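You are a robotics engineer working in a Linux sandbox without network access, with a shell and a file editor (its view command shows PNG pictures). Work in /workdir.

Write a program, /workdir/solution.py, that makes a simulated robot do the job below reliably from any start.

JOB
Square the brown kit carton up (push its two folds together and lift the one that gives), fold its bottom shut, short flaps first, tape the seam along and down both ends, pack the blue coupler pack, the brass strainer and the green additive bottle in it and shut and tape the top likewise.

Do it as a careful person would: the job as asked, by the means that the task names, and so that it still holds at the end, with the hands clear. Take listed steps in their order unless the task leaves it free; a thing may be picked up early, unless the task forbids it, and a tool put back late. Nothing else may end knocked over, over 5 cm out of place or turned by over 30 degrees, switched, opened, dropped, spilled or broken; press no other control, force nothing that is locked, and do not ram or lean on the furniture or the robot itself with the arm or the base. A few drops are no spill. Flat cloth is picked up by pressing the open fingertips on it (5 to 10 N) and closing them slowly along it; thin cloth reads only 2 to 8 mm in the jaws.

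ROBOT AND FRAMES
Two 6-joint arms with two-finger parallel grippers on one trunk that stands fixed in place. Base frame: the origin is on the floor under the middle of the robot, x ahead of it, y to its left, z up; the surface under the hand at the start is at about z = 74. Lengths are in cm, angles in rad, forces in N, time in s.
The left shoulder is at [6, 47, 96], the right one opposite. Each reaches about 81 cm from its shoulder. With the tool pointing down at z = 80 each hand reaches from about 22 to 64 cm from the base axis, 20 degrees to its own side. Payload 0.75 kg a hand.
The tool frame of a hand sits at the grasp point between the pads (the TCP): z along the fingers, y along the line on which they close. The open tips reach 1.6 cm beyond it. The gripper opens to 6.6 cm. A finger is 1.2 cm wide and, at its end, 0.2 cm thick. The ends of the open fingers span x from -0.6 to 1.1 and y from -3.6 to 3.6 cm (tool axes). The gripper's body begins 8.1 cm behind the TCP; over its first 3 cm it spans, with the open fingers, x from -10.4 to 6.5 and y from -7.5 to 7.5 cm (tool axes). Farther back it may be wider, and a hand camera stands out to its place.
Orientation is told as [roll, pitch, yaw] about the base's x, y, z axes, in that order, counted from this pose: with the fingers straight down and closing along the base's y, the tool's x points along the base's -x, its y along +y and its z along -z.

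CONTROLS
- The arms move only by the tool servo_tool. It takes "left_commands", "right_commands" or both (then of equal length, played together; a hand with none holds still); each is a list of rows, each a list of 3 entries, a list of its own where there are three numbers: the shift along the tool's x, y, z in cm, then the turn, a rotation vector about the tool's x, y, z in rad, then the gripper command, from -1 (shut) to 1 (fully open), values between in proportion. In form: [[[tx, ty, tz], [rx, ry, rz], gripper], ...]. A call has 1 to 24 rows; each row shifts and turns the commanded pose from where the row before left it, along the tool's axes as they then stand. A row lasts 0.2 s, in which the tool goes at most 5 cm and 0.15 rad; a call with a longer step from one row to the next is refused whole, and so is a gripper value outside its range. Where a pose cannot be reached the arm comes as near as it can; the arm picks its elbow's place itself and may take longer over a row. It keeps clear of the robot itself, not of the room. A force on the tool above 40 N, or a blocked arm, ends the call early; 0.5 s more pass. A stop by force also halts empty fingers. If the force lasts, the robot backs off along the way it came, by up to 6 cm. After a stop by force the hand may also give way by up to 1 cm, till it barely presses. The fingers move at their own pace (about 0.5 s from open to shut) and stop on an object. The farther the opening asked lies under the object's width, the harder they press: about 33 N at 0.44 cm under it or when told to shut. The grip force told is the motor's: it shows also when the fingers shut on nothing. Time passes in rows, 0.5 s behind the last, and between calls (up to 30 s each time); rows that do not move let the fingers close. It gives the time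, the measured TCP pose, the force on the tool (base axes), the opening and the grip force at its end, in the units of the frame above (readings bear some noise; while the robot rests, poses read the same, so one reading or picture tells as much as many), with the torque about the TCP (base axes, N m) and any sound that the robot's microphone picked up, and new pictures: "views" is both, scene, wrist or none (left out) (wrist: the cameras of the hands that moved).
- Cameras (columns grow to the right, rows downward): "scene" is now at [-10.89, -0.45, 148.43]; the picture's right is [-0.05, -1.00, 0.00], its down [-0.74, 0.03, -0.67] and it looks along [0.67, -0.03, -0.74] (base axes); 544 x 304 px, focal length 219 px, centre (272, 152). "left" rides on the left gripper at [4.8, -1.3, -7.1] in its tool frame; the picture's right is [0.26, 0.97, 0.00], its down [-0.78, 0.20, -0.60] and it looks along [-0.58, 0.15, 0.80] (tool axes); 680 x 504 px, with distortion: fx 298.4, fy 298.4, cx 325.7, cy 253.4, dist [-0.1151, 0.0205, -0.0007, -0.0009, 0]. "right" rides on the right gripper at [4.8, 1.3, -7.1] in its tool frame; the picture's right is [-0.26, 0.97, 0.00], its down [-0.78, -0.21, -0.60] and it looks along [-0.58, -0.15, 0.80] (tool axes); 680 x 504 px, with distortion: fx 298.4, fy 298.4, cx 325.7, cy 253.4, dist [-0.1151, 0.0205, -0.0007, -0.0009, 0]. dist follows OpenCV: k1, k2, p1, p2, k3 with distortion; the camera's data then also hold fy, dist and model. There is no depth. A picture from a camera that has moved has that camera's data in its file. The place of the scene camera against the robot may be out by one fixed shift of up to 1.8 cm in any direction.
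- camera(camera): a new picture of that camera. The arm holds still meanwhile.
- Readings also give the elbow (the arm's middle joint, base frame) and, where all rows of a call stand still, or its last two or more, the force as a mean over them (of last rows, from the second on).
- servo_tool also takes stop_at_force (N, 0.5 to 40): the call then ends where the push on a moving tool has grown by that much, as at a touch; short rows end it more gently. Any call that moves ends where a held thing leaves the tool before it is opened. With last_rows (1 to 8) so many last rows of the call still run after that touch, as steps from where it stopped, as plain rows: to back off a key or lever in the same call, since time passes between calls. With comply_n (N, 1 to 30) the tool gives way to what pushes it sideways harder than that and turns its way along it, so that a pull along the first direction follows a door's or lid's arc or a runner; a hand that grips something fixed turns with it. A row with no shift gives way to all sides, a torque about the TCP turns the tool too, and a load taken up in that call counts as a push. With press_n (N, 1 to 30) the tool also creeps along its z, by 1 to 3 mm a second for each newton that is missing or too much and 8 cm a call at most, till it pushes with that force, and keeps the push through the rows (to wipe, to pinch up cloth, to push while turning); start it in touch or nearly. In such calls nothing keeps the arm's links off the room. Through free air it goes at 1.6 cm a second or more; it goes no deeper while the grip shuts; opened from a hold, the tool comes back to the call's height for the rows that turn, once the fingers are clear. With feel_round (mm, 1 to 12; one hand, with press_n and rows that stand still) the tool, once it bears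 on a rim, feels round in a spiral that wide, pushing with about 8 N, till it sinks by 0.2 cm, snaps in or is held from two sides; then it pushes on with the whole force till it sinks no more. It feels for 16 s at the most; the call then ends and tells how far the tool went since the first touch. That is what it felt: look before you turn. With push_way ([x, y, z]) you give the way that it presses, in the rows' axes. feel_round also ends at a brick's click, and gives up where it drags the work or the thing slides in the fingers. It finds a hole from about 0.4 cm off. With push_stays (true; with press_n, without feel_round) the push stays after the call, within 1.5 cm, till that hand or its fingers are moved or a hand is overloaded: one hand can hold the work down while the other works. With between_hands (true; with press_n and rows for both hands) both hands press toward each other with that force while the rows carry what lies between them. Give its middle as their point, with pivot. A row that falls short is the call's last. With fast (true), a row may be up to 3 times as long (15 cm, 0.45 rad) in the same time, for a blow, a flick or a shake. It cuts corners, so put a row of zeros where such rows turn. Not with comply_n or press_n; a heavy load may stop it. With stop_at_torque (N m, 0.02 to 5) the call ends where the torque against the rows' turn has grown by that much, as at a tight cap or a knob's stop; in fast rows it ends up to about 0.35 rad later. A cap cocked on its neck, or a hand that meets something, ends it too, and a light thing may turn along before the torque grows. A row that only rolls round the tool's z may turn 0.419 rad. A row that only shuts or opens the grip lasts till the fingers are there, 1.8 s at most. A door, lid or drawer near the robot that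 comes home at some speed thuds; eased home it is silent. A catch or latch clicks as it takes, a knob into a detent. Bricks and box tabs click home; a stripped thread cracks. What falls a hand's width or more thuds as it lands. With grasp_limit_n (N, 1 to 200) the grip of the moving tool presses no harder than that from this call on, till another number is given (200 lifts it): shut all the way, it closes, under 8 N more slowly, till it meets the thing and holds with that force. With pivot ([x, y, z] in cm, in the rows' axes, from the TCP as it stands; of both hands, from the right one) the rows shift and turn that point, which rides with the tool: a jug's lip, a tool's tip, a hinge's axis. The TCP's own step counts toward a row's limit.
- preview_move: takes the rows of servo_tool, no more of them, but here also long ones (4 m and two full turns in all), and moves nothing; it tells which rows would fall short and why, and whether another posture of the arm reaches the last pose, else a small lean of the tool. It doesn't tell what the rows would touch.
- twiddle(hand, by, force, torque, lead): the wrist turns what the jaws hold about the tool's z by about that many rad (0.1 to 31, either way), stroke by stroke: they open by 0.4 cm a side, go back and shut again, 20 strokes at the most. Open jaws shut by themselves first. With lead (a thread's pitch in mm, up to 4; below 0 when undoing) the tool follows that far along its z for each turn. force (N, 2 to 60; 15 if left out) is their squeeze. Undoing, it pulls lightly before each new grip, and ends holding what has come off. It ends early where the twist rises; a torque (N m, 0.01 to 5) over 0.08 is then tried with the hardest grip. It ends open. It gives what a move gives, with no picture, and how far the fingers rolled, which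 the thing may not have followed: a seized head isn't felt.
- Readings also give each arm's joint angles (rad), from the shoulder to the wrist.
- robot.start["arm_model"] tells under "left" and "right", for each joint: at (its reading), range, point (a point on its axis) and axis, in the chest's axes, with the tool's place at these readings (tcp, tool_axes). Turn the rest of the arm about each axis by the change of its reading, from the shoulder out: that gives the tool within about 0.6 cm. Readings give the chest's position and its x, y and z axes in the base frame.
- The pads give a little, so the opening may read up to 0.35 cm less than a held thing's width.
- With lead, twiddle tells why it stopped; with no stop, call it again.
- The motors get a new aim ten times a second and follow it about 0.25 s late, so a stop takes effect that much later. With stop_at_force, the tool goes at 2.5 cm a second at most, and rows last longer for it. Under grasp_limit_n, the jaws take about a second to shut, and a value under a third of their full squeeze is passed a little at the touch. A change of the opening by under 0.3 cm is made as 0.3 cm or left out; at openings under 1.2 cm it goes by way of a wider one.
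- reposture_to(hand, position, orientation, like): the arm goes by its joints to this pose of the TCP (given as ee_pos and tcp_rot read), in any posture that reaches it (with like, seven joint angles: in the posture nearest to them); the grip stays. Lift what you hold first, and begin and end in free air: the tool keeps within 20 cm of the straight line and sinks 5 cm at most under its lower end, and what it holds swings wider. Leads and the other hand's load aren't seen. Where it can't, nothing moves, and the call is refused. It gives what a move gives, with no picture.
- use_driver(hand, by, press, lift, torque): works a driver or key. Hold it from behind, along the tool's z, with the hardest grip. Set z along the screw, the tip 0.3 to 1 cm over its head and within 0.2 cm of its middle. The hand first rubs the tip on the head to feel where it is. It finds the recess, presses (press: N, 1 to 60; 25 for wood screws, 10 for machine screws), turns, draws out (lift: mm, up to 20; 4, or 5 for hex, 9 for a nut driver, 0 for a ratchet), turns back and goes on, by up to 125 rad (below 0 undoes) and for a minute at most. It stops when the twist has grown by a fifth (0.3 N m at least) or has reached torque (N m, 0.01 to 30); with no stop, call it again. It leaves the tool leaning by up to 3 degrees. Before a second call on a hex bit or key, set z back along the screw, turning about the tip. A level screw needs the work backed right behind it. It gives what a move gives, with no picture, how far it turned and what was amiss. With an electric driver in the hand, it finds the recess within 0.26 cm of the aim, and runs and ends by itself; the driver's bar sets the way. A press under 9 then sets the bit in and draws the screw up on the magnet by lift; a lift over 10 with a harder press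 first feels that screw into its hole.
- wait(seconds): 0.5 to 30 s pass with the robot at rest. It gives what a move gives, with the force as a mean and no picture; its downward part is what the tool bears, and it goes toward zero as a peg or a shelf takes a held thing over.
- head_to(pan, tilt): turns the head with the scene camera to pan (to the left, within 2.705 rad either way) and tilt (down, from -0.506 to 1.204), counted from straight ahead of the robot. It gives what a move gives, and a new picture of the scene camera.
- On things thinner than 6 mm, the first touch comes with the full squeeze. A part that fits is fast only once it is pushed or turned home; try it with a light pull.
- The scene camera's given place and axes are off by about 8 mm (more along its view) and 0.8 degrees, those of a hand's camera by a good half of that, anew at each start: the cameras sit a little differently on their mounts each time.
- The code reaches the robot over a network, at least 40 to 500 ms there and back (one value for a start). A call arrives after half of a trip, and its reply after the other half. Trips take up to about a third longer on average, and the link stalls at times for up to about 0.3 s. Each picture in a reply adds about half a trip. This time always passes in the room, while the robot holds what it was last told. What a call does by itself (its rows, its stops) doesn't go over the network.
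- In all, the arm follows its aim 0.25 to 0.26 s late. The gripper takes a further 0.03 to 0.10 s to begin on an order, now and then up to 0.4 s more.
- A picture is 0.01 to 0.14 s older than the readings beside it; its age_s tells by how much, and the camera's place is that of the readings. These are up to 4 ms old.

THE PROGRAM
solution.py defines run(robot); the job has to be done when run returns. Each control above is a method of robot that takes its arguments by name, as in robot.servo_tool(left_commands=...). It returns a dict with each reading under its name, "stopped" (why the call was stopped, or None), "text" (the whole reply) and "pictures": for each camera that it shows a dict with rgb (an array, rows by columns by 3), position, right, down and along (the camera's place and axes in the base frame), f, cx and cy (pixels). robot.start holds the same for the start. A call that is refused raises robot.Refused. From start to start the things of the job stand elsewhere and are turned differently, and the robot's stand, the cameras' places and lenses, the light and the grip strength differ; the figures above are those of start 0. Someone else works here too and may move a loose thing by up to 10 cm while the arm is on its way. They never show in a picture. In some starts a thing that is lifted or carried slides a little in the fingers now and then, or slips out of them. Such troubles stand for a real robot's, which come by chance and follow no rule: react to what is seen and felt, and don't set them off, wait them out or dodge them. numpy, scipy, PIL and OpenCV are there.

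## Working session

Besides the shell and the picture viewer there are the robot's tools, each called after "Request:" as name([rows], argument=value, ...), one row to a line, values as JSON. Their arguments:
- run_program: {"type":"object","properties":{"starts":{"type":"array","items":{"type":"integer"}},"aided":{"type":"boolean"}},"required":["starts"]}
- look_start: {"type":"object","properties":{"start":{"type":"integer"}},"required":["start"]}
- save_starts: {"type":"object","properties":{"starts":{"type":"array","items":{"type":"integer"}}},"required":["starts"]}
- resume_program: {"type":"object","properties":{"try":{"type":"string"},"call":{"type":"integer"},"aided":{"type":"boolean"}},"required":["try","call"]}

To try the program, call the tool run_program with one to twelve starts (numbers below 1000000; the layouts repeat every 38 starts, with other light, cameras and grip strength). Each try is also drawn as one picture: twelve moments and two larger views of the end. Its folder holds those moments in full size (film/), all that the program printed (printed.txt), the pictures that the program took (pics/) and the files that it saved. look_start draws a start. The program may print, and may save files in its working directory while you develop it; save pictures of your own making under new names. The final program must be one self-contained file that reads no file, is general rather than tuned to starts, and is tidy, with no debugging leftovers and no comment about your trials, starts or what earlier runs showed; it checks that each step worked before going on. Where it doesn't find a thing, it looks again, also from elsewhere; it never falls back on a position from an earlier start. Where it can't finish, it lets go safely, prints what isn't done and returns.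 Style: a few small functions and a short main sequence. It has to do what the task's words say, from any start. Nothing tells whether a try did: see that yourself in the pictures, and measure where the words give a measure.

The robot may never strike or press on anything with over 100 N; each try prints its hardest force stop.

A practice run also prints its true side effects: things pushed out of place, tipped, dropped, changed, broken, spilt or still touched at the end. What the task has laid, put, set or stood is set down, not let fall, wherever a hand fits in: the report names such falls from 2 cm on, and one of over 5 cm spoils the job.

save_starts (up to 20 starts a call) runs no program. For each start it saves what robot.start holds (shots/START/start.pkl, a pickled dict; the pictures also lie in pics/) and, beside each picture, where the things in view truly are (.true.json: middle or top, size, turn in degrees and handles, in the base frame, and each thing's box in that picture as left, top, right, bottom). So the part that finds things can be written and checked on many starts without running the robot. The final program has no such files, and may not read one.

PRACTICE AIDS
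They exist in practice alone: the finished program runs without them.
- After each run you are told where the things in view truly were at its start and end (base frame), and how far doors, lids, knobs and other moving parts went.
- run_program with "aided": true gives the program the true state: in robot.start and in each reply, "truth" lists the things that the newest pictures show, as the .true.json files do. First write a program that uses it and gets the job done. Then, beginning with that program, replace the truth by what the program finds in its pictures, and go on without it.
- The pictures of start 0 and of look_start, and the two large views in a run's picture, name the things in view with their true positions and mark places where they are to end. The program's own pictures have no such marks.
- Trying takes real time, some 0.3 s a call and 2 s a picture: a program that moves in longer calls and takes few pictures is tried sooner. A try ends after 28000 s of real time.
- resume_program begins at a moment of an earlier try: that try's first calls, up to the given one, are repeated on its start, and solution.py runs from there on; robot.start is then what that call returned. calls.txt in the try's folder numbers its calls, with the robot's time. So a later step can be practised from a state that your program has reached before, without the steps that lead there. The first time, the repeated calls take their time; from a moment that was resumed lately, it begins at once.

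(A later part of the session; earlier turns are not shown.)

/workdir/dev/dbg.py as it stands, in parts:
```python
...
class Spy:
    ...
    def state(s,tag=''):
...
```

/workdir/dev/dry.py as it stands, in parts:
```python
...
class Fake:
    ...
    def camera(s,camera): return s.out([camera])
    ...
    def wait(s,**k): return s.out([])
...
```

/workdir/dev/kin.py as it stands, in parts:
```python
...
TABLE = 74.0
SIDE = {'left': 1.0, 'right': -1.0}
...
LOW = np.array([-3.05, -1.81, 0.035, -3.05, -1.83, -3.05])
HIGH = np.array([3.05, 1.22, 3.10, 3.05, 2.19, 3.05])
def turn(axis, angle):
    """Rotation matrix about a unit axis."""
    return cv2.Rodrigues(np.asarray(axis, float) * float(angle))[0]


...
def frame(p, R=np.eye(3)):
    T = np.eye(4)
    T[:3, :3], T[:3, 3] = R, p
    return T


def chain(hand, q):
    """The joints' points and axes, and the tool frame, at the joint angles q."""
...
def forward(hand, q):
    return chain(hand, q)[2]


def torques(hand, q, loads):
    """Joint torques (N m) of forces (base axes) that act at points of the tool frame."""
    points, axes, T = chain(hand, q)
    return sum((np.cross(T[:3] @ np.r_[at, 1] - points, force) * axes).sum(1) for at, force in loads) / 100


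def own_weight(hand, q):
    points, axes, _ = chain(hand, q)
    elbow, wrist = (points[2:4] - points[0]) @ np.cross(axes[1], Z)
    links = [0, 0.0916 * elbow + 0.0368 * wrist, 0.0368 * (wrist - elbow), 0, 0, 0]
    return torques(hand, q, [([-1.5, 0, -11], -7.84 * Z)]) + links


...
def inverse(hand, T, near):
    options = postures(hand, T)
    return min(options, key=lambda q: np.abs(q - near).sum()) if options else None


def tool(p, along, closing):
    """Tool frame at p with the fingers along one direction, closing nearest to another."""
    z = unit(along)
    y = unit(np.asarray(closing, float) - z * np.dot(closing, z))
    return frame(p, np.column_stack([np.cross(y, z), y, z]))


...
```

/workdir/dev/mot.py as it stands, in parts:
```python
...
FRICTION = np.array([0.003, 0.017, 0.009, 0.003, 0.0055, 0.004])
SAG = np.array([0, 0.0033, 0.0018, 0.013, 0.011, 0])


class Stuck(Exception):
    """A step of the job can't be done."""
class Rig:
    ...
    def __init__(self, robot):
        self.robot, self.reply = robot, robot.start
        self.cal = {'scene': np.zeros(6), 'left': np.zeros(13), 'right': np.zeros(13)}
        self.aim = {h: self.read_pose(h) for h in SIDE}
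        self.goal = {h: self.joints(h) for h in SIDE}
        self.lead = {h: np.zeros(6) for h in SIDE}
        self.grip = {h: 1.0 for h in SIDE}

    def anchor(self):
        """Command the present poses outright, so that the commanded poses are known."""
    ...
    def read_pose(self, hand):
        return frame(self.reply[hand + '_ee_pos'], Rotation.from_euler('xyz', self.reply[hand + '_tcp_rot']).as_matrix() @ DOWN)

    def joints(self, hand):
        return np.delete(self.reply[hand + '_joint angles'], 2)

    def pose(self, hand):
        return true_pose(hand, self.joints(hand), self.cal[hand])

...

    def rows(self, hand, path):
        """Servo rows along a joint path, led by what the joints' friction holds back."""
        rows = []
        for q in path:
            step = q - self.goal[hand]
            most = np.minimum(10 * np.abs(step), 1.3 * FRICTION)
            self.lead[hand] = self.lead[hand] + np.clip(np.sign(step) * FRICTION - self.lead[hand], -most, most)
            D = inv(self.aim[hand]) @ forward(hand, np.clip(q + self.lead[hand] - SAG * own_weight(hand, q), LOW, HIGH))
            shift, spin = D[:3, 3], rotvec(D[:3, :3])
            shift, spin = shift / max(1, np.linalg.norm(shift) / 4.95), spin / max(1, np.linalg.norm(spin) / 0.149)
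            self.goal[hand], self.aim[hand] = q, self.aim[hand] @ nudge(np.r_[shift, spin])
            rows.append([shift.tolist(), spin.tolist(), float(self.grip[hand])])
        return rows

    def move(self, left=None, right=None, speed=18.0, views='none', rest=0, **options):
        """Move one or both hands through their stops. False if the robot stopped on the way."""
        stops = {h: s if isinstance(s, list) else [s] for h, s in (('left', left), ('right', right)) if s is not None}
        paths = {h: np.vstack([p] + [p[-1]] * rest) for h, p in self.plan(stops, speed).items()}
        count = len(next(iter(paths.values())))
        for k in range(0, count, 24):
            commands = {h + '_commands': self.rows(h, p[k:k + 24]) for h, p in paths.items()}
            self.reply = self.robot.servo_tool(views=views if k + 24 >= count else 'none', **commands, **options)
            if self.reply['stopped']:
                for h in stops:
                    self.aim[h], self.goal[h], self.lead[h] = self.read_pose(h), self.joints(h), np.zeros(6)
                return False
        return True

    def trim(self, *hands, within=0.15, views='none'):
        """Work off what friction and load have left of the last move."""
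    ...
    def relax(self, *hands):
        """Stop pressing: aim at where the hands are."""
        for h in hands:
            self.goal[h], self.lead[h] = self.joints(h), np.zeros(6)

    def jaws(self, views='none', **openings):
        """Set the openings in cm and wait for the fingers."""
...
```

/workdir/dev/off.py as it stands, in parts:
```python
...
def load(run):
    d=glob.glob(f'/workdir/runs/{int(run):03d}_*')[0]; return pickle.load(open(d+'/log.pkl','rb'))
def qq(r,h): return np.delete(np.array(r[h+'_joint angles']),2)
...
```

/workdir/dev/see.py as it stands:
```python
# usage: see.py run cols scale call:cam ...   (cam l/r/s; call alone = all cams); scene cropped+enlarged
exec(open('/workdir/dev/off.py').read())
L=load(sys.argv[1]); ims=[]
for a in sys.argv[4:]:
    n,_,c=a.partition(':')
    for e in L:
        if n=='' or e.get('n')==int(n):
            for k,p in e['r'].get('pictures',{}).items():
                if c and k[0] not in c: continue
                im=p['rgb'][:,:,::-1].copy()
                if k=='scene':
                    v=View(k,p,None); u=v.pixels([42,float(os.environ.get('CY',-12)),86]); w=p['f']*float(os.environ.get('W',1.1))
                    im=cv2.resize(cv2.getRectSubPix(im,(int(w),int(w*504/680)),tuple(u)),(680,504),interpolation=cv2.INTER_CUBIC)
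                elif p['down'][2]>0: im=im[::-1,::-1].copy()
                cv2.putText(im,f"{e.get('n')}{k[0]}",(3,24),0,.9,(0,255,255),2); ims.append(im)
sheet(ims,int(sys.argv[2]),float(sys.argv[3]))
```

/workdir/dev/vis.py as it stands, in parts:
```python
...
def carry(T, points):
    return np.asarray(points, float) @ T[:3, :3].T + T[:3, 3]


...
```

Request:
resume_program(try="008_start19", call=11, aided=true)

```text
start 19: the program ran to its end; ended at 59 s after 16 calls; force stops 0; side effects: none; picture: runs/015_start19/film.png
truly, at the start (base frame, cm): brown kit carton middle [40.0, -7.5, 74.2], turned -90.0 degrees; blue coupler pack middle [53.9, 27.3, 75.7], turned -37.0 degrees; brown kit carton inside top [35.0, -7.5, 81.8], turned -90.0 degrees; brass strainer middle [57.4, 8.2, 75.2], turned 121.0 degrees; green additive bottle middle [30.4, 18.5, 77.9], turned 127.0 degrees; brown kit carton left bottom flap middle [31.0, -4.0, 74.8], turned to 0.0 degrees (shut 90.0, open 0.0); brown kit carton front bottom flap middle [30.6, -7.5, 74.2], turned to 0.0 degrees (shut 90.0, open 0.0); brown kit carton back bottom flap middle [30.6, -22.5, 75.1], turned to 0.0 degrees (shut 90.0, open 0.0); brown kit carton left wall middle [40.0, -4.0, 74.8], turned to 2.0 degrees (shut 90.0, open 0.0); brown kit carton back wall middle [40.0, -22.5, 75.1], turned to 178.0 degrees (shut 90.0, open 0.0); brown kit carton left top flap middle [49.0, -4.0, 74.8], turned to 0.0 degrees (shut 90.0, open 0.0); brown kit carton front top flap middle [49.4, -7.5, 74.2], turned to 0.0 degrees (shut 90.0, open 0.0); brown kit carton back top flap middle [49.4, -22.5, 75.1], turned to 0.0 degrees (shut 90.0, open 0.0)
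truly, at the end (base frame, cm): brown kit carton middle [41.5, -7.5, 74.2], turned -93.0 degrees; blue coupler pack middle [53.9, 27.3, 75.7], turned -37.0 degrees; brown kit carton inside top [36.6, -7.2, 81.8], turned -93.0 degrees; brass strainer middle [57.4, 8.2, 75.2], turned 121.0 degrees; green additive bottle middle [30.4, 18.5, 77.9], turned 127.0 degrees; brown kit carton left bottom flap middle [32.7, -3.5, 74.8], turned to -0.3 degrees (shut 90.0, open 0.0); brown kit carton front bottom flap middle [32.1, -7.0, 74.2], turned to 0.3 degrees (shut 90.0, open 0.0); brown kit carton right wall middle [40.6, -26.0, 74.4], turned to 2.0 degrees (shut 90.0, open 0.0); brown kit carton right top flap middle [49.6, -26.4, 74.4], turned to -0.0 degrees (shut 90.0, open 0.0); red tape gun middle [41.4, -48.8, 76.9], turned 5.0 degrees; brown kit carton back wall middle [40.8, -22.4, 75.1], turned to 178.0 degrees (shut 90.0, open 0.0); brown kit carton left wall middle [41.7, -4.0, 74.8], turned to 2.0 degrees (shut 90.0, open 0.0); brown kit carton back top flap middle [50.1, -22.9, 75.1], turned to 0.2 degrees (shut 90.0, open 0.0); brown kit carton right bottom flap middle [31.6, -25.5, 74.4], turned to 0.0 degrees (shut 90.0, open 0.0); brown kit carton back bottom flap middle [31.4, -22.0, 75.1], turned to 0.2 degrees (shut 90.0, open 0.0); brown kit carton left top flap middle [50.7, -4.4, 74.8], turned to -0.3 degrees (shut 90.0, open 0.0)
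truly, parts that move: brown kit carton left bottom flap turns from 90 (shut) to 0 (open) degrees: 0 at the start, -0.3 to 0.3 on the way, -0.3 at the end; brown kit carton front bottom flap turns from 90 (shut) to 0 (open) degrees: 0 at the start, 0 to 0.3 on the way, 0.3 at the end; brown kit carton back bottom flap turns from 90 (shut) to 0 (open) degrees: 0 at the start, 0 to 0.2 on the way, 0.2 at the end; brown kit carton left wall turns from 90 (shut) to 0 (open) degrees: 2 at the start, 2 to 3.2 on the way, 2 at the end; brown kit carton back wall turns from 90 (shut) to 0 (open) degrees: 178 at the start, 176.8 to 178 on the way, 178 at the end; brown kit carton left top flap turns from 90 (shut) to 0 (open) degrees: 0 at the start, -0.3 to 0 on the way, -0.3 at the end; brown kit carton front top flap turns from 90 (shut) to 0 (open) degrees: 0 at the start, 0 to 0.4 on the way, 0.4 at the end; brown kit carton back top flap turns from 90 (shut) to 0 (open) degrees: 0 at the start, 0 to 0.2 on the way, 0.2 at the end
14  lew=2 riw=2 ton[40.0, -7.5, 74.2] y-90 t0 |l [26.3 -4.5 76.2] e[ 0.  0. -0.] F[-1.  0.  1.] w6.60 |r [ 43.9 -31.8  77. ] e[-0.  0. -0.] F[0. 0. 1.] w6.60
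18  lew=2 riw=2 ton[40.3, -7.5, 74.2] y-91 t0 |l [27.5 -4.4 76.1] e[-0.1  0.  -0.2] F[ 1. -6. -0.] w6.58 |r [ 43.7 -31.9  76.9] e[-0.2  0.  -0.2] F[-0. -1.  1.] w6.60
19 pin lew=2 riw=2 |l [27.5 -4.5 76.1] e[-0.1 -0.   0.4] F[-1.  2.  8.] w6.60 |r [ 43.7 -31.9  76.9] e[-0.2  0.  -0.2] F[-0. -0.  1.] w6.60
20 ramp lew=2 |l [27.6 -4.5 76.1] e[-0.  -0.   0.4] F[-1.  3.  9.] w6.60 |r [ 44.3 -30.8  77. ] e[ 0.4 -0.5  0. ] F[-3. -6.  2.] w6.60
21 4 lew=3 |l [27.5 -4.4 76.1] e[-0.   0.   0.4] F[-2.  3. 10.] w6.60 |r [ 44.2 -31.   77.6] e[ 0.3 -0.6 -0.1] F[ 6. -4. -3.] w6.60
22 7 lew=3 |l [27.5 -4.4 76.1] e[-0.   0.   0.4] F[-3.  5. 11.] w6.60 |r [ 44.1 -31.1  78.4] e[ 0.2 -0.6 -0.1] F[ 5. -4. -3.] w6.60
23 12 lew=3 riw=3 |l [27.5 -4.5 76.1] e[-0.1  0.   0.4] F[-3.  4. 10.] w6.60 |r [ 44.1 -31.2  80. ] e[ 0.2 -0.6 -0.1] F[ 5. -5. -4.] w6.60
24 20 lew=2 riw=2 |l [27.5 -4.5 76.1] e[-0.1  0.   0.4] F[-1.  3.  7.] w6.60 |r [ 44.1 -31.   82.3] e[ 0.2 -0.5  0. ] F[ 5. -4. -2.] w6.60
25 28 lew=2 riw=2 |l [27.5 -4.5 76.1] e[-0.1  0.   0.4] F[-1.  2.  6.] w6.60 |r [ 44.1 -30.6  84.4] e[ 0.2 -0.5  0.1] F[ 5. -3. -2.] w6.60
26 released lew=2 riw=2 |l [27.5 -4.4 75.9] e[-0.1  0.1  0.2] F[-2.  3.  4.] w6.58 |r [ 44.1 -35.2  84.5] e[ 0.2 -0.   0.1] F[-3.  1.  1.] w6.60
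27 free lew=2 riw=2 ton[41.5, -7.5, 74.2] y-93 t0 |l [26.4 -4.3 81.2] e[ 0.1  0.2 -0.4] F[ 1. -5. -1.] w6.60 |r [ 44.1 -35.2  84.5] e[ 0.1 -0.   0.2] F[-2.  1.  1.] w6.60
```

```bash
cd /workdir; python3 - <<'E'
exec(open('dev/off.py').read())
L=load(15)
for e in L[1:]:
    t={t['name'].replace('brown kit carton ',''):t for t in e['r']['truth']}
    print(e['n'],*[(k[:7],t[k]['centre'],t[k].get('now'),t[k].get('axis') if 'flap' in k else t[k].get('pivot')) for k in('back wall','front bottom flap') if k in t])
E
python3 dev/see.py 15 3 .8 19:l 20:r 23:rs 25:rs
```

```text
12 ('back wa', [40.0, -22.5, 75.1], 178.0, [40.0, -33.5, 74.9]) ('front b', [30.6, -7.5, 74.2], 0.0, [0.0, 1.0, 0.0])
13 ('back wa', [40.0, -22.5, 75.1], 178.0, [40.0, -33.5, 74.9]) ('front b', [30.6, -7.5, 74.2], 0.0, [0.0, 1.0, 0.0])
14 ('back wa', [40.0, -22.5, 75.1], 178.0, [40.0, -33.5, 74.9]) ('front b', [30.6, -7.5, 74.2], 0.0, [0.0, 1.0, 0.0])
15 ('back wa', [40.0, -22.5, 75.1], 178.0, [39.9, -33.5, 74.9]) ('front b', [30.8, -7.4, 74.2], 0.0, [0.01, 1.0, 0.0])
16 ('back wa', [40.0, -22.5, 75.1], 178.0, [39.8, -33.5, 74.9]) ('front b', [30.9, -7.4, 74.2], 0.0, [0.02, 1.0, 0.0])
17 ('back wa', [40.0, -22.5, 75.1], 178.0, [39.8, -33.5, 74.9]) ('front b', [30.9, -7.4, 74.2], 0.0, [0.02, 1.0, 0.0])
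18 ('back wa', [40.0, -22.5, 75.1], 178.0, [39.8, -33.5, 74.9]) ('front b', [30.9, -7.4, 74.2], -0.0, [0.02, 1.0, 0.0])
19 ('back wa', [40.0, -22.5, 75.1], 178.0, [39.8, -33.5, 74.9]) ('front b', [30.9, -7.4, 74.2], -0.0, [0.02, 1.0, 0.0])
20 ('back wa', [40.2, -22.4, 75.1], 178.0, [40.1, -33.4, 74.9]) ('front b', [31.0, -7.4, 74.2], -0.0, [0.01, 1.0, 0.0])
21 ('back wa', [40.2, -22.4, 75.5], 176.8, [40.2, -33.4, 75.3]) ('front b', [31.0, -7.4, 74.2], 0.0, [0.01, 1.0, 0.0])
22 ('back wa', [40.1, -22.4, 76.2], 176.8, [40.1, -33.4, 76.0]) ('front b', [31.0, -7.4, 74.4], 0.1, [0.01, 1.0, 0.0])
23 ('back wa', [40.1, -22.3, 77.2], 176.9, [40.1, -33.3, 77.1]) ('front b', [31.0, -7.3, 74.7], 0.1, [0.0, 1.0, 0.0])
24 ('back wa', [40.0, -22.0, 79.3], 177.1, [40.3, -33.0, 79.1]) ('front b', [31.1, -7.2, 75.3], 0.1, [-0.02, 1.0, 0.0])
25 ('back wa', [39.7, -21.7, 81.1], 177.5, [40.4, -32.7, 80.9]) ('front b', [31.1, -7.1, 75.9], 0.1, [-0.05, 1.0, 0.0])
26 ('back wa', [40.8, -22.4, 75.1], 178.0, [40.2, -33.4, 74.9]) ('front b', [32.1, -7.0, 74.2], 0.3, [0.05, 1.0, 0.0])
27 ('back wa', [40.8, -22.4, 75.1], 178.0, [40.2, -33.4, 74.9]) ('front b', [32.1, -7.0, 74.2], 0.3, [0.05, 1.0, 0.0])
```

View /workdir/tmp/a.png

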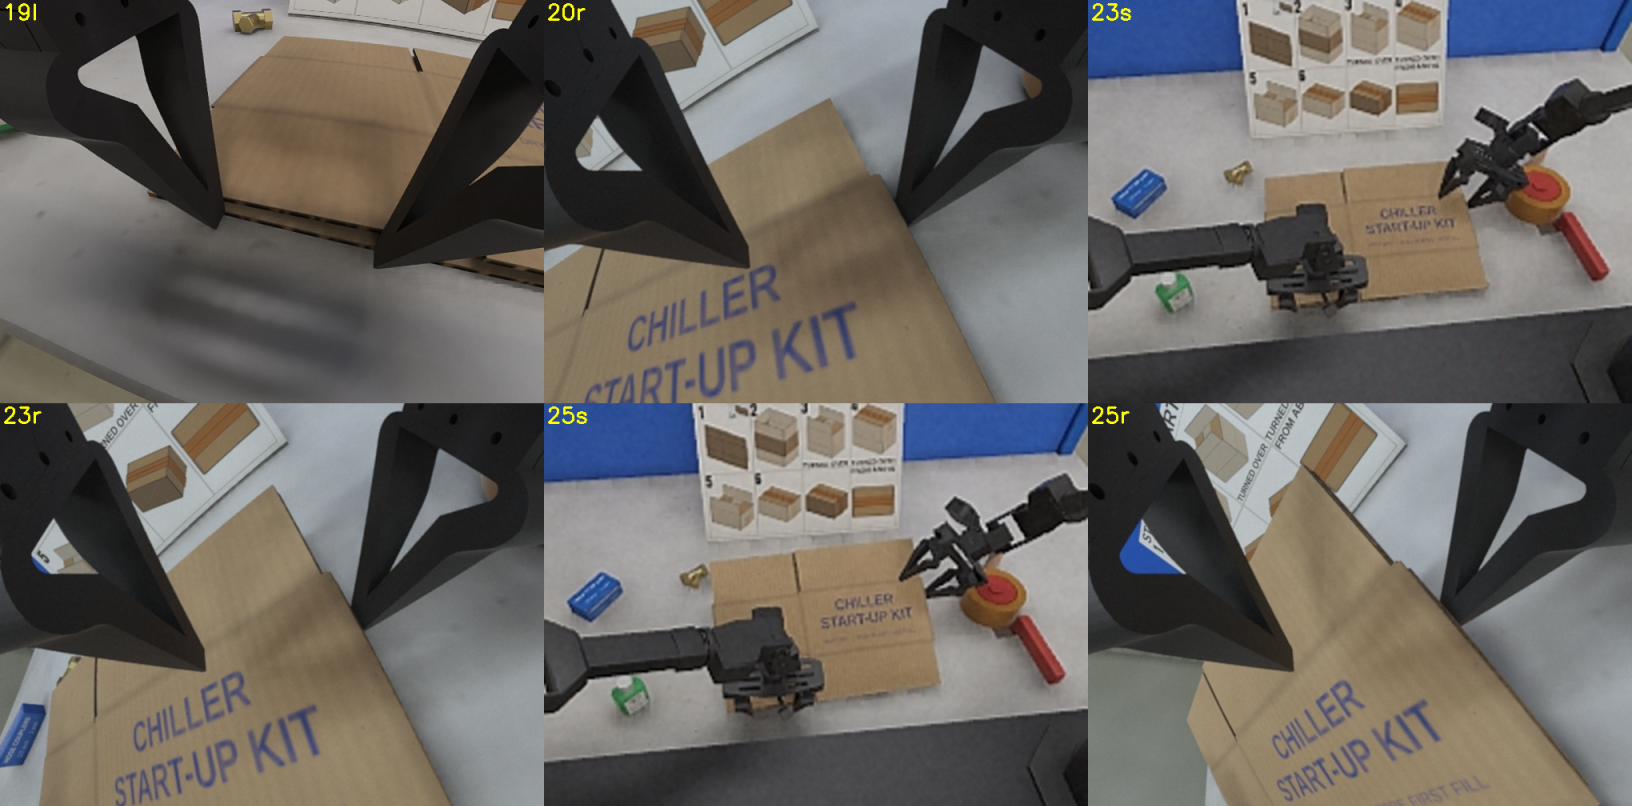

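```bash
cd /workdir; cat > dev/e6.py <<'E'
def main(rig,spy):
    def FF():
        t=spy.truth['back wall']; a=np.array(t['axis']); yaw=np.arctan2(a[1],a[0])+np.pi/2
        R=turn(Z,yaw); p=np.array(t['pivot'])-26*R[:,0]; return frame([p[0]+.5,p[1],TABLE],R)
    F=FF()
    def P(p,lean,s):
        a=np.radians(lean); return F@tool(p,[s*np.sin(a),0,-np.cos(a)],-X)@frame([-0.3,0,-1.6])
    rig.grip.update(left=-1,right=1)
    rig.move(right=[P([9,0,5],0,1),P([9,0,1.8],0,1)],left=P([-14,0,14],10,1),speed=12); rig.trim('right')
    rig.move(right=P([9,0,.75],0,1),speed=2,rest=1); spy.state('press')
    rig.move(right=P([7,5,.75],0,1),speed=4,rest=1); spy.state('drag')
    rig.move(right=P([7,5,8],0,1),speed=8,rest=1,views='both'); spy.state('up'); rig.grip['right']=-1
    at=lambda h:carry(inv(F)@rig.pose(h),[.3,0,1.6])
    for ll,rl in [(22,22),(27,27),(17,17)]:
        F=FF(); want={'left':np.array([-12.2,0,.3]),'right':np.array([27.2,0,.3])}; lean={'left':ll,'right':rl}
        off={h:np.zeros(3) for h in SIDE}
        T=lambda h,d=0:P(want[h]+off[h]+d*Z,lean[h],SIDE[h])
        rig.move(speed=10,**{h:[T(h,3),T(h)] for h in SIDE}); rig.trim('left','right',within=.12)
        print('VARIANT',ll,rl); lift=0
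        for k in range(12):
            f=[F[:3,:3].T@rig.reply[h+'_wrist_force'] for h in SIDE]; hard=max(map(np.linalg.norm,f))>27
            if hard: lift+=1; want['right'][2]+=.15; off['right'][2]+=.15
            for h in SIDE:
                off[h][1:]+=np.clip((want[h]-at(h))[1:]*[1,.5],-.5,.5); off[h][0]+=SIDE[h]*(1.5 if k==0 else 0 if hard else .4)
            ok=rig.move(speed=3,rest=2,**{h:T(h) for h in SIDE})
            f=[F[:3,:3].T@rig.reply[h+'_wrist_force'] for h in SIDE]; a=180-spy.truth['back wall']['now']
            if k%2==0 or not ok or a>2.3: print(spy.n,round(a,1),spy.truth['back wall']['pivot'][2],at('left'),at('right'),*np.round(f))
            if a>6: return
            if not ok or lift>4: break
        rig.relax('left','right')
        rig.move(speed=5,**{h:frame(-SIDE[h]*1.5*F[:3,0])@rig.pose(h) for h in SIDE})
E
./mk -r 8 11 e6 | grep -v '^[0-9]'
```

```text
resume runs/008_start19 11
VARIANT 22 22
VARIANT 27 27
VARIANT 17 17
dry ok
```

Request:
resume_program(try="008_start19", call=11, aided=true)

```text
start 19: the program ran to its end; ended at 111 s after 56 calls; force stops 0; side effects: none; picture: runs/016_start19/film.png
truly, at the start (base frame, cm): brown kit carton middle [40.0, -7.5, 74.2], turned -90.0 degrees; blue coupler pack middle [53.9, 27.3, 75.7], turned -37.0 degrees; brown kit carton inside top [35.0, -7.5, 81.8], turned -90.0 degrees; brass strainer middle [57.4, 8.2, 75.2], turned 121.0 degrees; green additive bottle middle [30.4, 18.5, 77.9], turned 127.0 degrees; brown kit carton left bottom flap middle [31.0, -4.0, 74.8], turned to 0.0 degrees (shut 90.0, open 0.0); brown kit carton front bottom flap middle [30.6, -7.5, 74.2], turned to 0.0 degrees (shut 90.0, open 0.0); brown kit carton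 back bottom flap middle [30.6, -22.5, 75.1], turned to 0.0 degrees (shut 90.0, open 0.0); brown kit carton left wall middle [40.0, -4.0, 74.8], turned to 2.0 degrees (shut 90.0, open 0.0); brown kit carton back wall middle [40.0, -22.5, 75.1], turned to 178.0 degrees (shut 90.0, open 0.0); brown kit carton left top flap middle [49.0, -4.0, 74.8], turned to 0.0 degrees (shut 90.0, open 0.0); brown kit carton front top flap middle [49.4, -7.5, 74.2], turned to 0.0 degrees (shut 90.0, open 0.0); brown kit carton back top flap middle [49.4, -22.5, 75.1], turned to 0.0 degrees (shut 90.0, open 0.0)
truly, at the end (base frame, cm): brown kit carton middle [42.5, -7.7, 74.2], turned -84.0 degrees; blue coupler pack middle [53.9, 27.3, 75.7], turned -37.0 degrees; brown kit carton inside top [37.6, -8.2, 81.8], turned -84.0 degrees; brass strainer middle [57.4, 8.2, 75.2], turned 121.0 degrees; green additive bottle middle [30.4, 18.5, 77.9], turned 127.0 degrees; brown kit carton right wall middle [44.4, -26.1, 74.4], turned to 2.0 degrees (shut 90.0, open 0.0); brown kit carton left wall middle [42.2, -4.2, 74.8], turned to 2.0 degrees (shut 90.0, open 0.0); brown kit carton left top flap middle [51.1, -3.3, 74.8], turned to 0.0 degrees (shut 90.0, open 0.0); red tape gun middle [40.9, -48.2, 76.9], turned 1.0 degrees; brown kit carton back wall middle [44.0, -22.6, 75.1], turned to 178.0 degrees (shut 90.0, open 0.0); brown kit carton right bottom flap middle [35.4, -27.0, 74.4], turned to -0.0 degrees (shut 90.0, open 0.0); brown kit carton left bottom flap middle [33.2, -5.1, 74.8], turned to 0.0 degrees (shut 90.0, open 0.0); brown kit carton front top flap middle [51.8, -6.8, 74.2], turned to 0.0 degrees (shut 90.0, open 0.0); brown kit carton back top flap middle [53.3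, -21.7, 75.1], turned to 0.1 degrees (shut 90.0, open 0.0); brown kit carton back bottom flap middle [34.7, -23.5, 75.1], turned to 0.1 degrees (shut 90.0, open 0.0); brown kit carton front bottom flap middle [33.2, -8.6, 74.2], turned to 0.0 degrees (shut 90.0, open 0.0)
truly, parts that move: brown kit carton left bottom flap turns from 90 (shut) to 0 (open) degrees: 0 at the start, 0 to 0 on the way, 0 at the end; brown kit carton front bottom flap turns from 90 (shut) to 0 (open) degrees: 0 at the start, 0 to 0 on the way, 0 at the end; brown kit carton back bottom flap turns from 90 (shut) to 0 (open) degrees: 0 at the start, 0 to 0.1 on the way, 0.1 at the end; brown kit carton left wall turns from 90 (shut) to 0 (open) degrees: 2 at the start, 2 to 5.5 on the way, 2 at the end; brown kit carton back wall turns from 90 (shut) to 0 (open) degrees: 178 at the start, 174.5 to 178 on the way, 178 at the end; brown kit carton left top flap turns from 90 (shut) to 0 (open) degrees: 0 at the start, 0 to 0 on the way, 0 at the end; brown kit carton front top flap turns from 90 (shut) to 0 (open) degrees: 0 at the start, 0 to 0 on the way, 0 at the end; brown kit carton back top flap turns from 90 (shut) to 0 (open) degrees: 0 at the start, 0 to 0.1 on the way, 0.1 at the end
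14 press lew=2 riw=2 ton[40.0, -7.5, 74.3] y-90 t0 |l [40.9  6.7 89.9] e[ 0.1 -0.   0.3] F[-3.  4. -1.] w0.00 |r [ 41.  -16.4  76.8] e[0.2 0.1 0.4] F[ 1. -2. 10.] w6.60
15 drag lew=2 riw=2 ton[42.9, -5.9, 74.2] y-84 t0 |l [40.9  6.7 89.9] e[ 0.1 -0.1  0.3] F[-3.  3. -1.] w0.00 |r [ 45.9 -14.4  76.8] e[0.1 0.1 0.4] F[-6. -4.  4.] w6.60
16 up lew=2 ton[43.0, -5.9, 74.2] y-84 t0 |l [40.9  6.7 89.9] e[ 0.1 -0.1  0.3] F[-2.  2.  1.] w0.00 |r [ 45.9 -14.6  83.6] e[ 0.1 -0.1 -0. ] F[-1. -0. -2.] w6.60
VARIANT 22 22
21 2.0 74.9 [-10.74   0.16   0.56] [26.08  0.08  0.35] [-4. -1.  2.] [ 2. -1. -2.]
23 2.0 74.9 [-10.6    0.51   0.55] [26.18  0.05  0.32] [-15.  -1.   9.] [11.  4. -1.]
25 2.0 74.9 [-10.58   0.56   0.44] [26.33  0.09  0.31] [-26.  -3.  16.] [17.  0. -0.]
27 2.0 75.0 [-10.43   0.51   0.54] [26.41  0.16  0.37] [-27.  -0.  15.] [21. -2. -2.]
29 2.0 75.2 [-10.44   0.45   0.5 ] [26.46 -0.04  0.65] [-30.   2.  17.] [25.  2. -0.]
31 2.0 75.8 [-10.49   0.39   0.52] [26.45  0.34  1.2 ] [-32.   1.  18.] [26. -3.  0.]
VARIANT 27 27
38 2.0 74.9 [-10.64   0.11   0.63] [26.75  0.44  0.35] [-4. -4.  2.] [ 8.  1. 21.]
40 2.0 74.9 [-10.36   0.31   0.52] [26.34 -0.01  0.34] [-17.  -6.   9.] [13.  6.  5.]
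42 2.0 75.1 [-10.31   0.47   0.45] [26.43 -0.26  0.45] [-14.   1.  11.] [17.  5. -1.]
43 2.8 75.1 [-10.22   0.55   0.52] [26.55  0.19  0.5 ] [-25.  -2.  19.] [21. -3.  5.]
44 2.9 75.1 [-10.21   0.57   0.52] [26.55 -0.04  0.49] [-17.   4.  13.] [20.  5.  0.]
45 3.0 75.2 [-10.22   0.64   0.47] [26.54  0.11  0.5 ] [-29.  -1.  19.] [23. -1. -2.]
46 5.0 75.7 [-10.26   0.54   0.51] [26.55  0.1   1.07] [-18.   9.  13.] [21.  3. -2.]
47 4.6 75.6 [-10.14   0.55   0.57] [26.58 -0.02  0.98] [-30.   2.  17.] [26. -0.  2.]
48 4.6 75.6 [-10.19   0.42   0.49] [26.58 -0.24  0.97] [-18.  10.  15.] [24.  1. -3.]
49 5.5 75.8 [-10.19   0.42   0.49] [26.61  0.14  1.15] [-30.   4.  19.] [27. -5.  1.]
VARIANT 17 17
55 2.0 74.9 [-10.83   0.26   0.59] [26.11  0.21  0.35] [-9. -5.  2.] [ 4. -5.  4.]
57 2.0 74.9 [-10.62   0.62   0.55] [26.27 -0.02  0.32] [-19.  -5.  10.] [12.  4. -0.]
59 2.0 74.9 [-10.53   0.77   0.55] [26.43  0.15  0.32] [-21.  -0.  16.] [20.  5.  1.]
61 2.0 74.9 [-10.51   0.73   0.57] [26.47 -0.27  0.34] [-18.  10.  14.] [21.  4. -2.]
63 2.0 75.0 [-10.53   0.72   0.58] [26.45 -0.02  0.45] [-20.  10.  15.] [26. -3. -2.]
65 2.0 75.9 [-10.58   0.64   0.54] [26.39  0.29  1.37] [-18.  11.  16.] [25.  2. -3.]
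```

```bash
cd /workdir
cat > dev/e7.py <<'E'
def main(rig,spy):
    def FF():
        t=spy.truth['brown kit carton']; return frame([t['centre'][0]+.5,t['centre'][1],TABLE],turn(Z,np.radians(t['yaw'])))
    spy.camera(camera='scene'); F=FF()
    def P(p,lean,s):
        a=np.radians(lean); return F@tool(p,[s*np.sin(a),0,-np.cos(a)],-X)@frame([-0.3,0,-1.6])
    def R(th):
        a=np.radians(th); lam=np.interp(th,[8,40],[27,70]); s=np.interp(th,[8,45],[.3,2.5]); b=np.radians(min(lam-27,90-th))
        e=np.array([np.cos(a),0,np.sin(a)]); n=np.array([np.sin(a),0,-np.cos(a)])
        return P([11,0,.36]+15*e+.36*n+s*np.array([-np.sin(b),0,-np.cos(b)])+X*np.interp(th,[6,10,20],[-1.6,-1,-.1]),lam,-1)
    def Lf(th):
        z=np.interp(th,[60,90],[.5,2.5]); return P([-11.3+np.interp(th,[6,10,20],[1.6,1,.1])+min(0,z/np.tan(np.radians(th))),0,z],np.interp(th,[20,60,90],[27,42,56]),1)
    last=6
    for th in (10,20,40,60,90):
        ths=np.linspace(last,th,5)[1:]; last=th
        rig.move(left=[Lf(t) for t in ths],right=[R(t) for t in ths],speed=5,rest=1,views='scene' if th in(40,90) else 'none'); spy.state(th)
    rig.move(right=[R(t) for t in (80,70,60,50)],speed=4,rest=3); spy.state('back50')
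    rig.move(right=[R(t) for t in (60,75,90,105)],left=[Lf(t) for t in (90,90,90,105)],speed=5,rest=3,views='scene'); spy.state(105)
    rig.move(right=[R(t) for t in (90,75,60,50)],speed=4,rest=3); spy.state('back50')
    rig.reply=spy.wait(seconds=10); spy.state('wait')
E
./mk -r 16 49 e7 | grep -v '^[0-9]'
```

```text
resume runs/016_start19 49
dry ok
```

Request:
resume_program(try="016_start19", call=49, aided=true)

```text
start 19: the program ran to its end; ended at 121 s after 10 calls; force stops 0; side effects: kit carton right is still touched; picture: runs/017_start19/film.png
truly, at the start (base frame, cm): brown kit carton middle [40.0, -7.5, 74.2], turned -90.0 degrees; blue coupler pack middle [53.9, 27.3, 75.7], turned -37.0 degrees; brown kit carton inside top [35.0, -7.5, 81.8], turned -90.0 degrees; brass strainer middle [57.4, 8.2, 75.2], turned 121.0 degrees; green additive bottle middle [30.4, 18.5, 77.9], turned 127.0 degrees; brown kit carton left bottom flap middle [31.0, -4.0, 74.8], turned to 0.0 degrees (shut 90.0, open 0.0); brown kit carton front bottom flap middle [30.6, -7.5, 74.2], turned to 0.0 degrees (shut 90.0, open 0.0); brown kit carton back bottom flap middle [30.6, -22.5, 75.1], turned to 0.0 degrees (shut 90.0, open 0.0); brown kit carton left wall middle [40.0, -4.0, 74.8], turned to 2.0 degrees (shut 90.0, open 0.0); brown kit carton back wall middle [40.0, -22.5, 75.1], turned to 178.0 degrees (shut 90.0, open 0.0); brown kit carton left top flap middle [49.0, -4.0, 74.8], turned to 0.0 degrees (shut 90.0, open 0.0); brown kit carton front top flap middle [49.4, -7.5, 74.2], turned to 0.0 degrees (shut 90.0, open 0.0); brown kit carton back top flap middle [49.4, -22.5, 75.1], turned to 0.0 degrees (shut 90.0, open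 0.0)
truly, at the end (base frame, cm): brown kit carton middle [42.8, -2.4, 77.2], turned -85.0 degrees; blue coupler pack middle [53.9, 27.3, 75.7], turned -37.0 degrees; brown kit carton inside top [37.7, -0.8, 84.6], turned -85.0 degrees; brass strainer middle [57.7, 8.4, 75.2], turned 118.0 degrees; green additive bottle middle [30.4, 18.5, 77.9], turned 127.0 degrees; brown kit carton left wall middle [42.5, 1.1, 76.9], turned to 2.0 degrees (shut 90.0, open 0.0); brown kit carton right wall middle [44.5, -20.1, 82.6], turned to 2.0 degrees (shut 90.0, open 0.0); brown kit carton left top flap middle [51.4, 2.0, 76.9], turned to 0.1 degrees (shut 90.0, open 0.0); brown kit carton left bottom flap middle [33.5, 0.3, 76.9], turned to 0.0 degrees (shut 90.0, open 0.0); brown kit carton back wall middle [44.1, -16.5, 82.2], turned to 178.0 degrees (shut 90.0, open 0.0); brown kit carton right bottom flap middle [35.5, -20.9, 82.6], turned to -0.0 degrees (shut 90.0, open 0.0); brown kit carton front top flap middle [52.1, -1.5, 77.2], turned to -0.1 degrees (shut 90.0, open 0.0); brown kit carton front bottom flap middle [33.5, -3.3, 77.2], turned to -0.0 degrees (shut 90.0, open 0.0); brown kit carton back top flap middle [53.5, -15.6, 82.2], turned to 0.1 degrees (shut 90.0, open 0.0); brown kit carton back bottom flap middle [34.8, -17.4, 82.2], turned to 0.0 degrees (shut 90.0, open 0.0); red tape gun middle [41.3, -46.4, 76.9], turned 6.0 degrees
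truly, parts that move: brown kit carton left bottom flap turns from 90 (shut) to 0 (open) degrees: 0 at the start, 0 to 0 on the way, 0 at the end; brown kit carton front bottom flap turns from 90 (shut) to 0 (open) degrees: 0 at the start, 0 to 0 on the way, -0 at the end; brown kit carton back bottom flap turns from 90 (shut) to 0 (open) degrees: 0 at the start, 0 to 0 on the way, 0 at the end; brown kit carton left wall turns from 90 (shut) to 0 (open) degrees: 2 at the start, 2 to 6.2 on the way, 2 at the end; brown kit carton back wall turns from 90 (shut) to 0 (open) degrees: 178 at the start, 173.8 to 178 on the way, 178 at the end; brown kit carton left top flap turns from 90 (shut) to 0 (open) degrees: 0 at the start, 0 to 0.1 on the way, 0.1 at the end; brown kit carton front top flap turns from 90 (shut) to 0 (open) degrees: 0 at the start, -0.1 to 0 on the way, -0.1 at the end; brown kit carton back top flap turns from 90 (shut) to 0 (open) degrees: 0 at the start, 0 to 0.1 on the way, 0.1 at the end
51 10 gun[40.9, -48.2, 76.9] y1 t0 lew=6 riw=6 ton[43.4, -7.0, 74.4] y-85 t1 |l [43.3  4.5 76. ] e[0.6 0.5 0. ] F[2. 4. 3.] w0.00 |r [ 46.7 -33.5  77.4] e[ 0.2 -1.  -0.2] F[ 1. -8. -1.] w0.00
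52 20 gun[40.9, -48.2, 76.9] y1 t0 lew=5 riw=5 ton[43.2, -6.5, 75.1] y-85 t5 |l [42.9  5.1 75.9] e[ 0.3  0.2 -0. ] F[ 4. -3. -1.] w0.00 |r [ 46.7 -33.   79.4] e[ 0.2 -0.2  0. ] F[-4. -3.  2.] w0.00
53 40 lew=5 riw=5 ton[43.2, -6.1, 77.1] y-84 t15 |l [42.8  5.3 75.8] e[ 0.3  0.2 -0. ] F[ 4. -2. -3.] w0.00 |r [ 46.6 -29.9  83.3] e[ 0.5 -0.4  0.7] F[-4. -5. 10.] w0.00
54 60 lew=4 riw=4 ton[43.0, -5.8, 78.3] y-84 t22 |l [42.6  5.3 75.7] e[ 0.1  0.1 -0. ] F[1. 0. 2.] w0.00 |r [ 45.8 -26.   85.5] e[ 0.  -0.1 -0.1] F[ 4. -0. -4.] w0.00
55 90 lew=2 riw=2 ton[43.1, -4.2, 80.4] y-84 t29 |l [42.8  6.6 76.2] e[ 0.3  1.1 -1.2] F[ 1.  9. -3.] w0.00 |r [ 46.  -20.7  87.9] e[ 0.9 -1.   0.5] F[ -0. -10.   2.] w0.00
56 back50 lew=2 riw=2 ton[42.7, -5.7, 78.0] y-84 t20 |l [42.3  5.9 76.5] e[-0.2  0.5 -0.9] F[-1.  0.  1.] w0.00 |r [ 46.1 -27.6  84.4] e[ 0.2 -0.1  0.1] F[-5.  0.  1.] w0.00
57 105 lew=2 riw=2 ton[43.1, -1.5, 79.7] y-84 t30 |l [43.1  6.8 77.4] e[0.7 0.6 0. ] F[ 2.  6. -0.] w0.00 |r [ 46.  -17.7  87.7] e[ 1.2 -1.3  0.6] F[ -2. -13.   7.] w0.00
58 back50 lew=2 riw=2 ton[42.8, -2.5, 77.2] y-85 t16 |l [42.6  6.3 77.5] e[0.2 0.1 0.2] F[ 2. -2. -2.] w0.00 |r [ 46.1 -27.6  84.3] e[ 0.1 -0.   0.1] F[-4.  0.  1.] w0.00
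59 wait lew=2 riw=2 ton[42.8, -2.4, 77.2] y-85 t16 |l [42.5  6.2 77.7] e[0.1 0.1 0.3] F[ 1. -1. -1.] w0.00 |r [ 46.2 -27.7  84.3] e[ 0.2 -0.1  0.1] F[-2.  2.  0.] w0.00
```

```bash
cd /workdir; cat > tmp/k.py <<'E'
exec(open('dev/off.py').read())
A=[];
for run in (8,10,11,15,16,17):
    for e in load(run)[1:]:
        r=e['r']
        if e['name']!='servo_tool' or r['stopped'] or not e['rig']: continue
        for h in SIDE:
            q=qq(r,h); c=inverse(h,e['rig']['aim'][h],q)
            if c is None: continue
            P,ax,T=chain(h,q); tau=-(torques(h,q,[([0,0,0],np.array(r[h+'_wrist_force']))])+ax@np.array(r[h+'_wrist_torque']))
            A.append((c-q,tau,own_weight(h,q),[h=='left']*6))
A=np.array(A); print(A.shape)
for side in (0,1):
  B=A[A[:,3,0]==side]
  for j in range(6):
    M=np.c_[B[:,1,j],-B[:,2,j]]; x=np.linalg.lstsq(M,B[:,0,j],rcond=None)[0]
    print(side,j,'1/k %.4f sag %.4f'%tuple(x),'res %.4f of %.4f'%((M@x-B[:,0,j]).std(),B[:,0,j].std()),'tau max %.2f'%abs(B[:,1,j]).max())
E
python3 tmp/k.py
```

```text
(276, 4, 6)
0 0 1/k 0.0066 sag 0.0000 res 0.0044 of 0.0243 tau max 10.82
0 1 1/k 0.0062 sag 0.0028 res 0.0159 of 0.0190 tau max 8.79
0 2 1/k 0.0044 sag 0.0007 res 0.0036 of 0.0071 tau max 4.92
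0 3 1/k 0.0113 sag 0.0150 res 0.0045 of 0.0139 tau max 3.91
0 4 1/k 0.0045 sag 0.0043 res 0.0050 of 0.0068 tau max 2.54
0 5 1/k 0.0969 sag 0.0288 res 0.0067 of 0.0097 tau max 0.25
1 0 1/k 0.0075 sag 0.0000 res 0.0058 of 0.0273 tau max 11.02
1 1 1/k 0.0027 sag 0.0015 res 0.0160 of 0.0169 tau max 7.06
1 2 1/k 0.0033 sag 0.0013 res 0.0051 of 0.0078 tau max 4.84
1 3 1/k 0.0113 sag 0.0019 res 0.0052 of 0.0102 tau max 2.82
1 4 1/k 0.0044 sag 0.0088 res 0.0064 of 0.0093 tau max 6.06
1 5 1/k 0.0743 sag -0.0201 res 0.0065 of 0.0083 tau max 0.48
```

```bash
cd /workdir; python3 - <<'E'
s=open('dev/mot.py').read()
s=s.replace("SAG = np.array([0, 0.0033, 0.0018, 0.013, 0.011, 0])\n","SAG = np.array([0, 0.0033, 0.0018, 0.013, 0.011, 0])\nGIVE = np.array([0.007, 0.004, 0.004, 0.0113, 0.008, 0.09])\nTIP = np.array([0.3, 0, 1.6])\n")
s=s.replace("        self.grip = {h: 1.0 for h in SIDE}\n","        self.grip = {h: 1.0 for h in SIDE}\n        self.push = {h: np.zeros(3) for h in SIDE}\n")
s=s.replace('''    def rows(self, hand, path):
        """Servo rows along a joint path, led by what the joints' friction holds back."""
        rows = []
        for q in path:''','''    def rows(self, hand, path, pushes):
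        """Servo rows along a joint path, led by what friction, weight and the wanted push hold back."""
        rows = []
        for q, self.push[hand] in zip(path, pushes):''')
s=s.replace("            D = inv(self.aim[hand]) @ forward(hand, np.clip(q + self.lead[hand] - SAG * own_weight(hand, q), LOW, HIGH))","            strain = GIVE * torques(hand, q, [(TIP, self.push[hand])]) - SAG * own_weight(hand, q)\n            D = inv(self.aim[hand]) @ forward(hand, np.clip(q + self.lead[hand] + strain, LOW, HIGH))")
s=s.replace("rest=0, **options):","rest=0, push=None, **options):")
s=s.replace("""        for k in range(0, count, 24):
            commands = {h + '_commands': self.rows(h, p[k:k + 24]) for h, p in paths.items()}""","""        share = np.minimum(np.arange(1, count + 1) / (count - rest), 1)[:, None]
        pushes = {h: self.push[h] * (1 - share) + (push or self.push).get(h, self.push[h]) * share for h in stops}
        for k in range(0, count, 24):
            commands = {h + '_commands': self.rows(h, p[k:k + 24], pushes[h][k:k + 24]) for h, p in paths.items()}""")
s=s.replace("""                for h in stops:
                    self.aim[h], self.goal[h], self.lead[h] = self.read_pose(h), self.joints(h), np.zeros(6)
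""","""                self.aim.update({h: self.read_pose(h) for h in stops})
                self.relax(*stops)
""")
s=s.replace("""            self.goal[h], self.lead[h] = self.joints(h), np.zeros(6)

    def jaws""","""            self.goal[h], self.lead[h], self.push[h] = self.joints(h), np.zeros(6), np.zeros(3)

    def jaws""")
open('dev/mot.py','w').write(s)
E
cat > dev/e8.py <<'E'
def main(rig,spy):
    def FF():
        t=spy.truth['back wall']; a=np.array(t['axis']); yaw=np.arctan2(a[1],a[0])+np.pi/2
        R=turn(Z,yaw); p=np.array(t['pivot'])-26*R[:,0]; return frame([p[0]+.5,p[1],TABLE],R)
    F=FF()
    def P(p,lean,s):
        a=np.radians(lean); return F@tool(p,[s*np.sin(a),0,-np.cos(a)],-X)@frame(-TIP)
    rig.grip.update(left=-1,right=1)
    rig.move(right=[P([5,0,5],0,1),P([5,0,1.8],0,1)],left=P([-18,0,14],10,1),speed=12); rig.trim('right')
    rig.move(right=P([5,0,.75],0,1),speed=2,rest=1)
    rig.move(right=P([0,1,.75],0,1),speed=4,rest=1)
    rig.move(right=P([0,1,8],0,1),speed=8,rest=1,views='both'); spy.state('up'); rig.grip['right']=-1
    at=lambda h:carry(inv(F)@rig.pose(h),TIP)
    sq=lambda f:{h:SIDE[h]*f*F[:3,0] for h in SIDE}
    for ll,lz,rl,rz,f in [(27,.4,27,.3,25),(34,.4,27,.3,25),(34,.4,23,.3,25),(34,.4,31,.3,25),(34,.4,34,.9,25),(30,.4,27,.3,15),(24,.4,27,.3,25)]:
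        F=FF()
        rig.move(speed=10,left=P([-12.2,0,lz],ll,1),right=[P([27.2,0,3],rl,-1),P([27.2,0,rz],rl,-1)]); rig.trim('left','right',within=.15)
        rig.move(speed=3,left=P([-11.1,0,lz],ll,1),right=P([26.1,0,rz],rl,-1))
        rig.move(speed=.3,left=P([-10.9,0,lz],ll,1),right=P([25.9,0,rz],rl,-1),push=sq(f))
        o=[]
        for dz in (.6,1.2):
            rig.move(speed=1,left=P([-10.9,0,lz],ll,1),right=P([25.9,0,rz+dz],rl,-1),rest=1); o.append((round(180-spy.truth['back wall']['now'],1),spy.truth['back wall']['pivot'][2]))
        print(spy.n,ll,lz,rl,rz,f,o,at('left'),at('right'),*np.round([F[:3,:3].T@rig.reply[h+'_wrist_force'] for h in SIDE]))
        rig.move(speed=1.5,left=P([-11.3,0,lz],ll,1),right=P([26.3,0,rz],rl,-1),push=sq(0))
        rig.move(speed=4,left=P([-12.2,0,lz],ll,1),right=P([27.2,0,rz],rl,-1),rest=4)
E
./mk -r 8 11 e8 | grep -v '^[0-9]'
```

```text
resume runs/008_start19 11
dry ok
```

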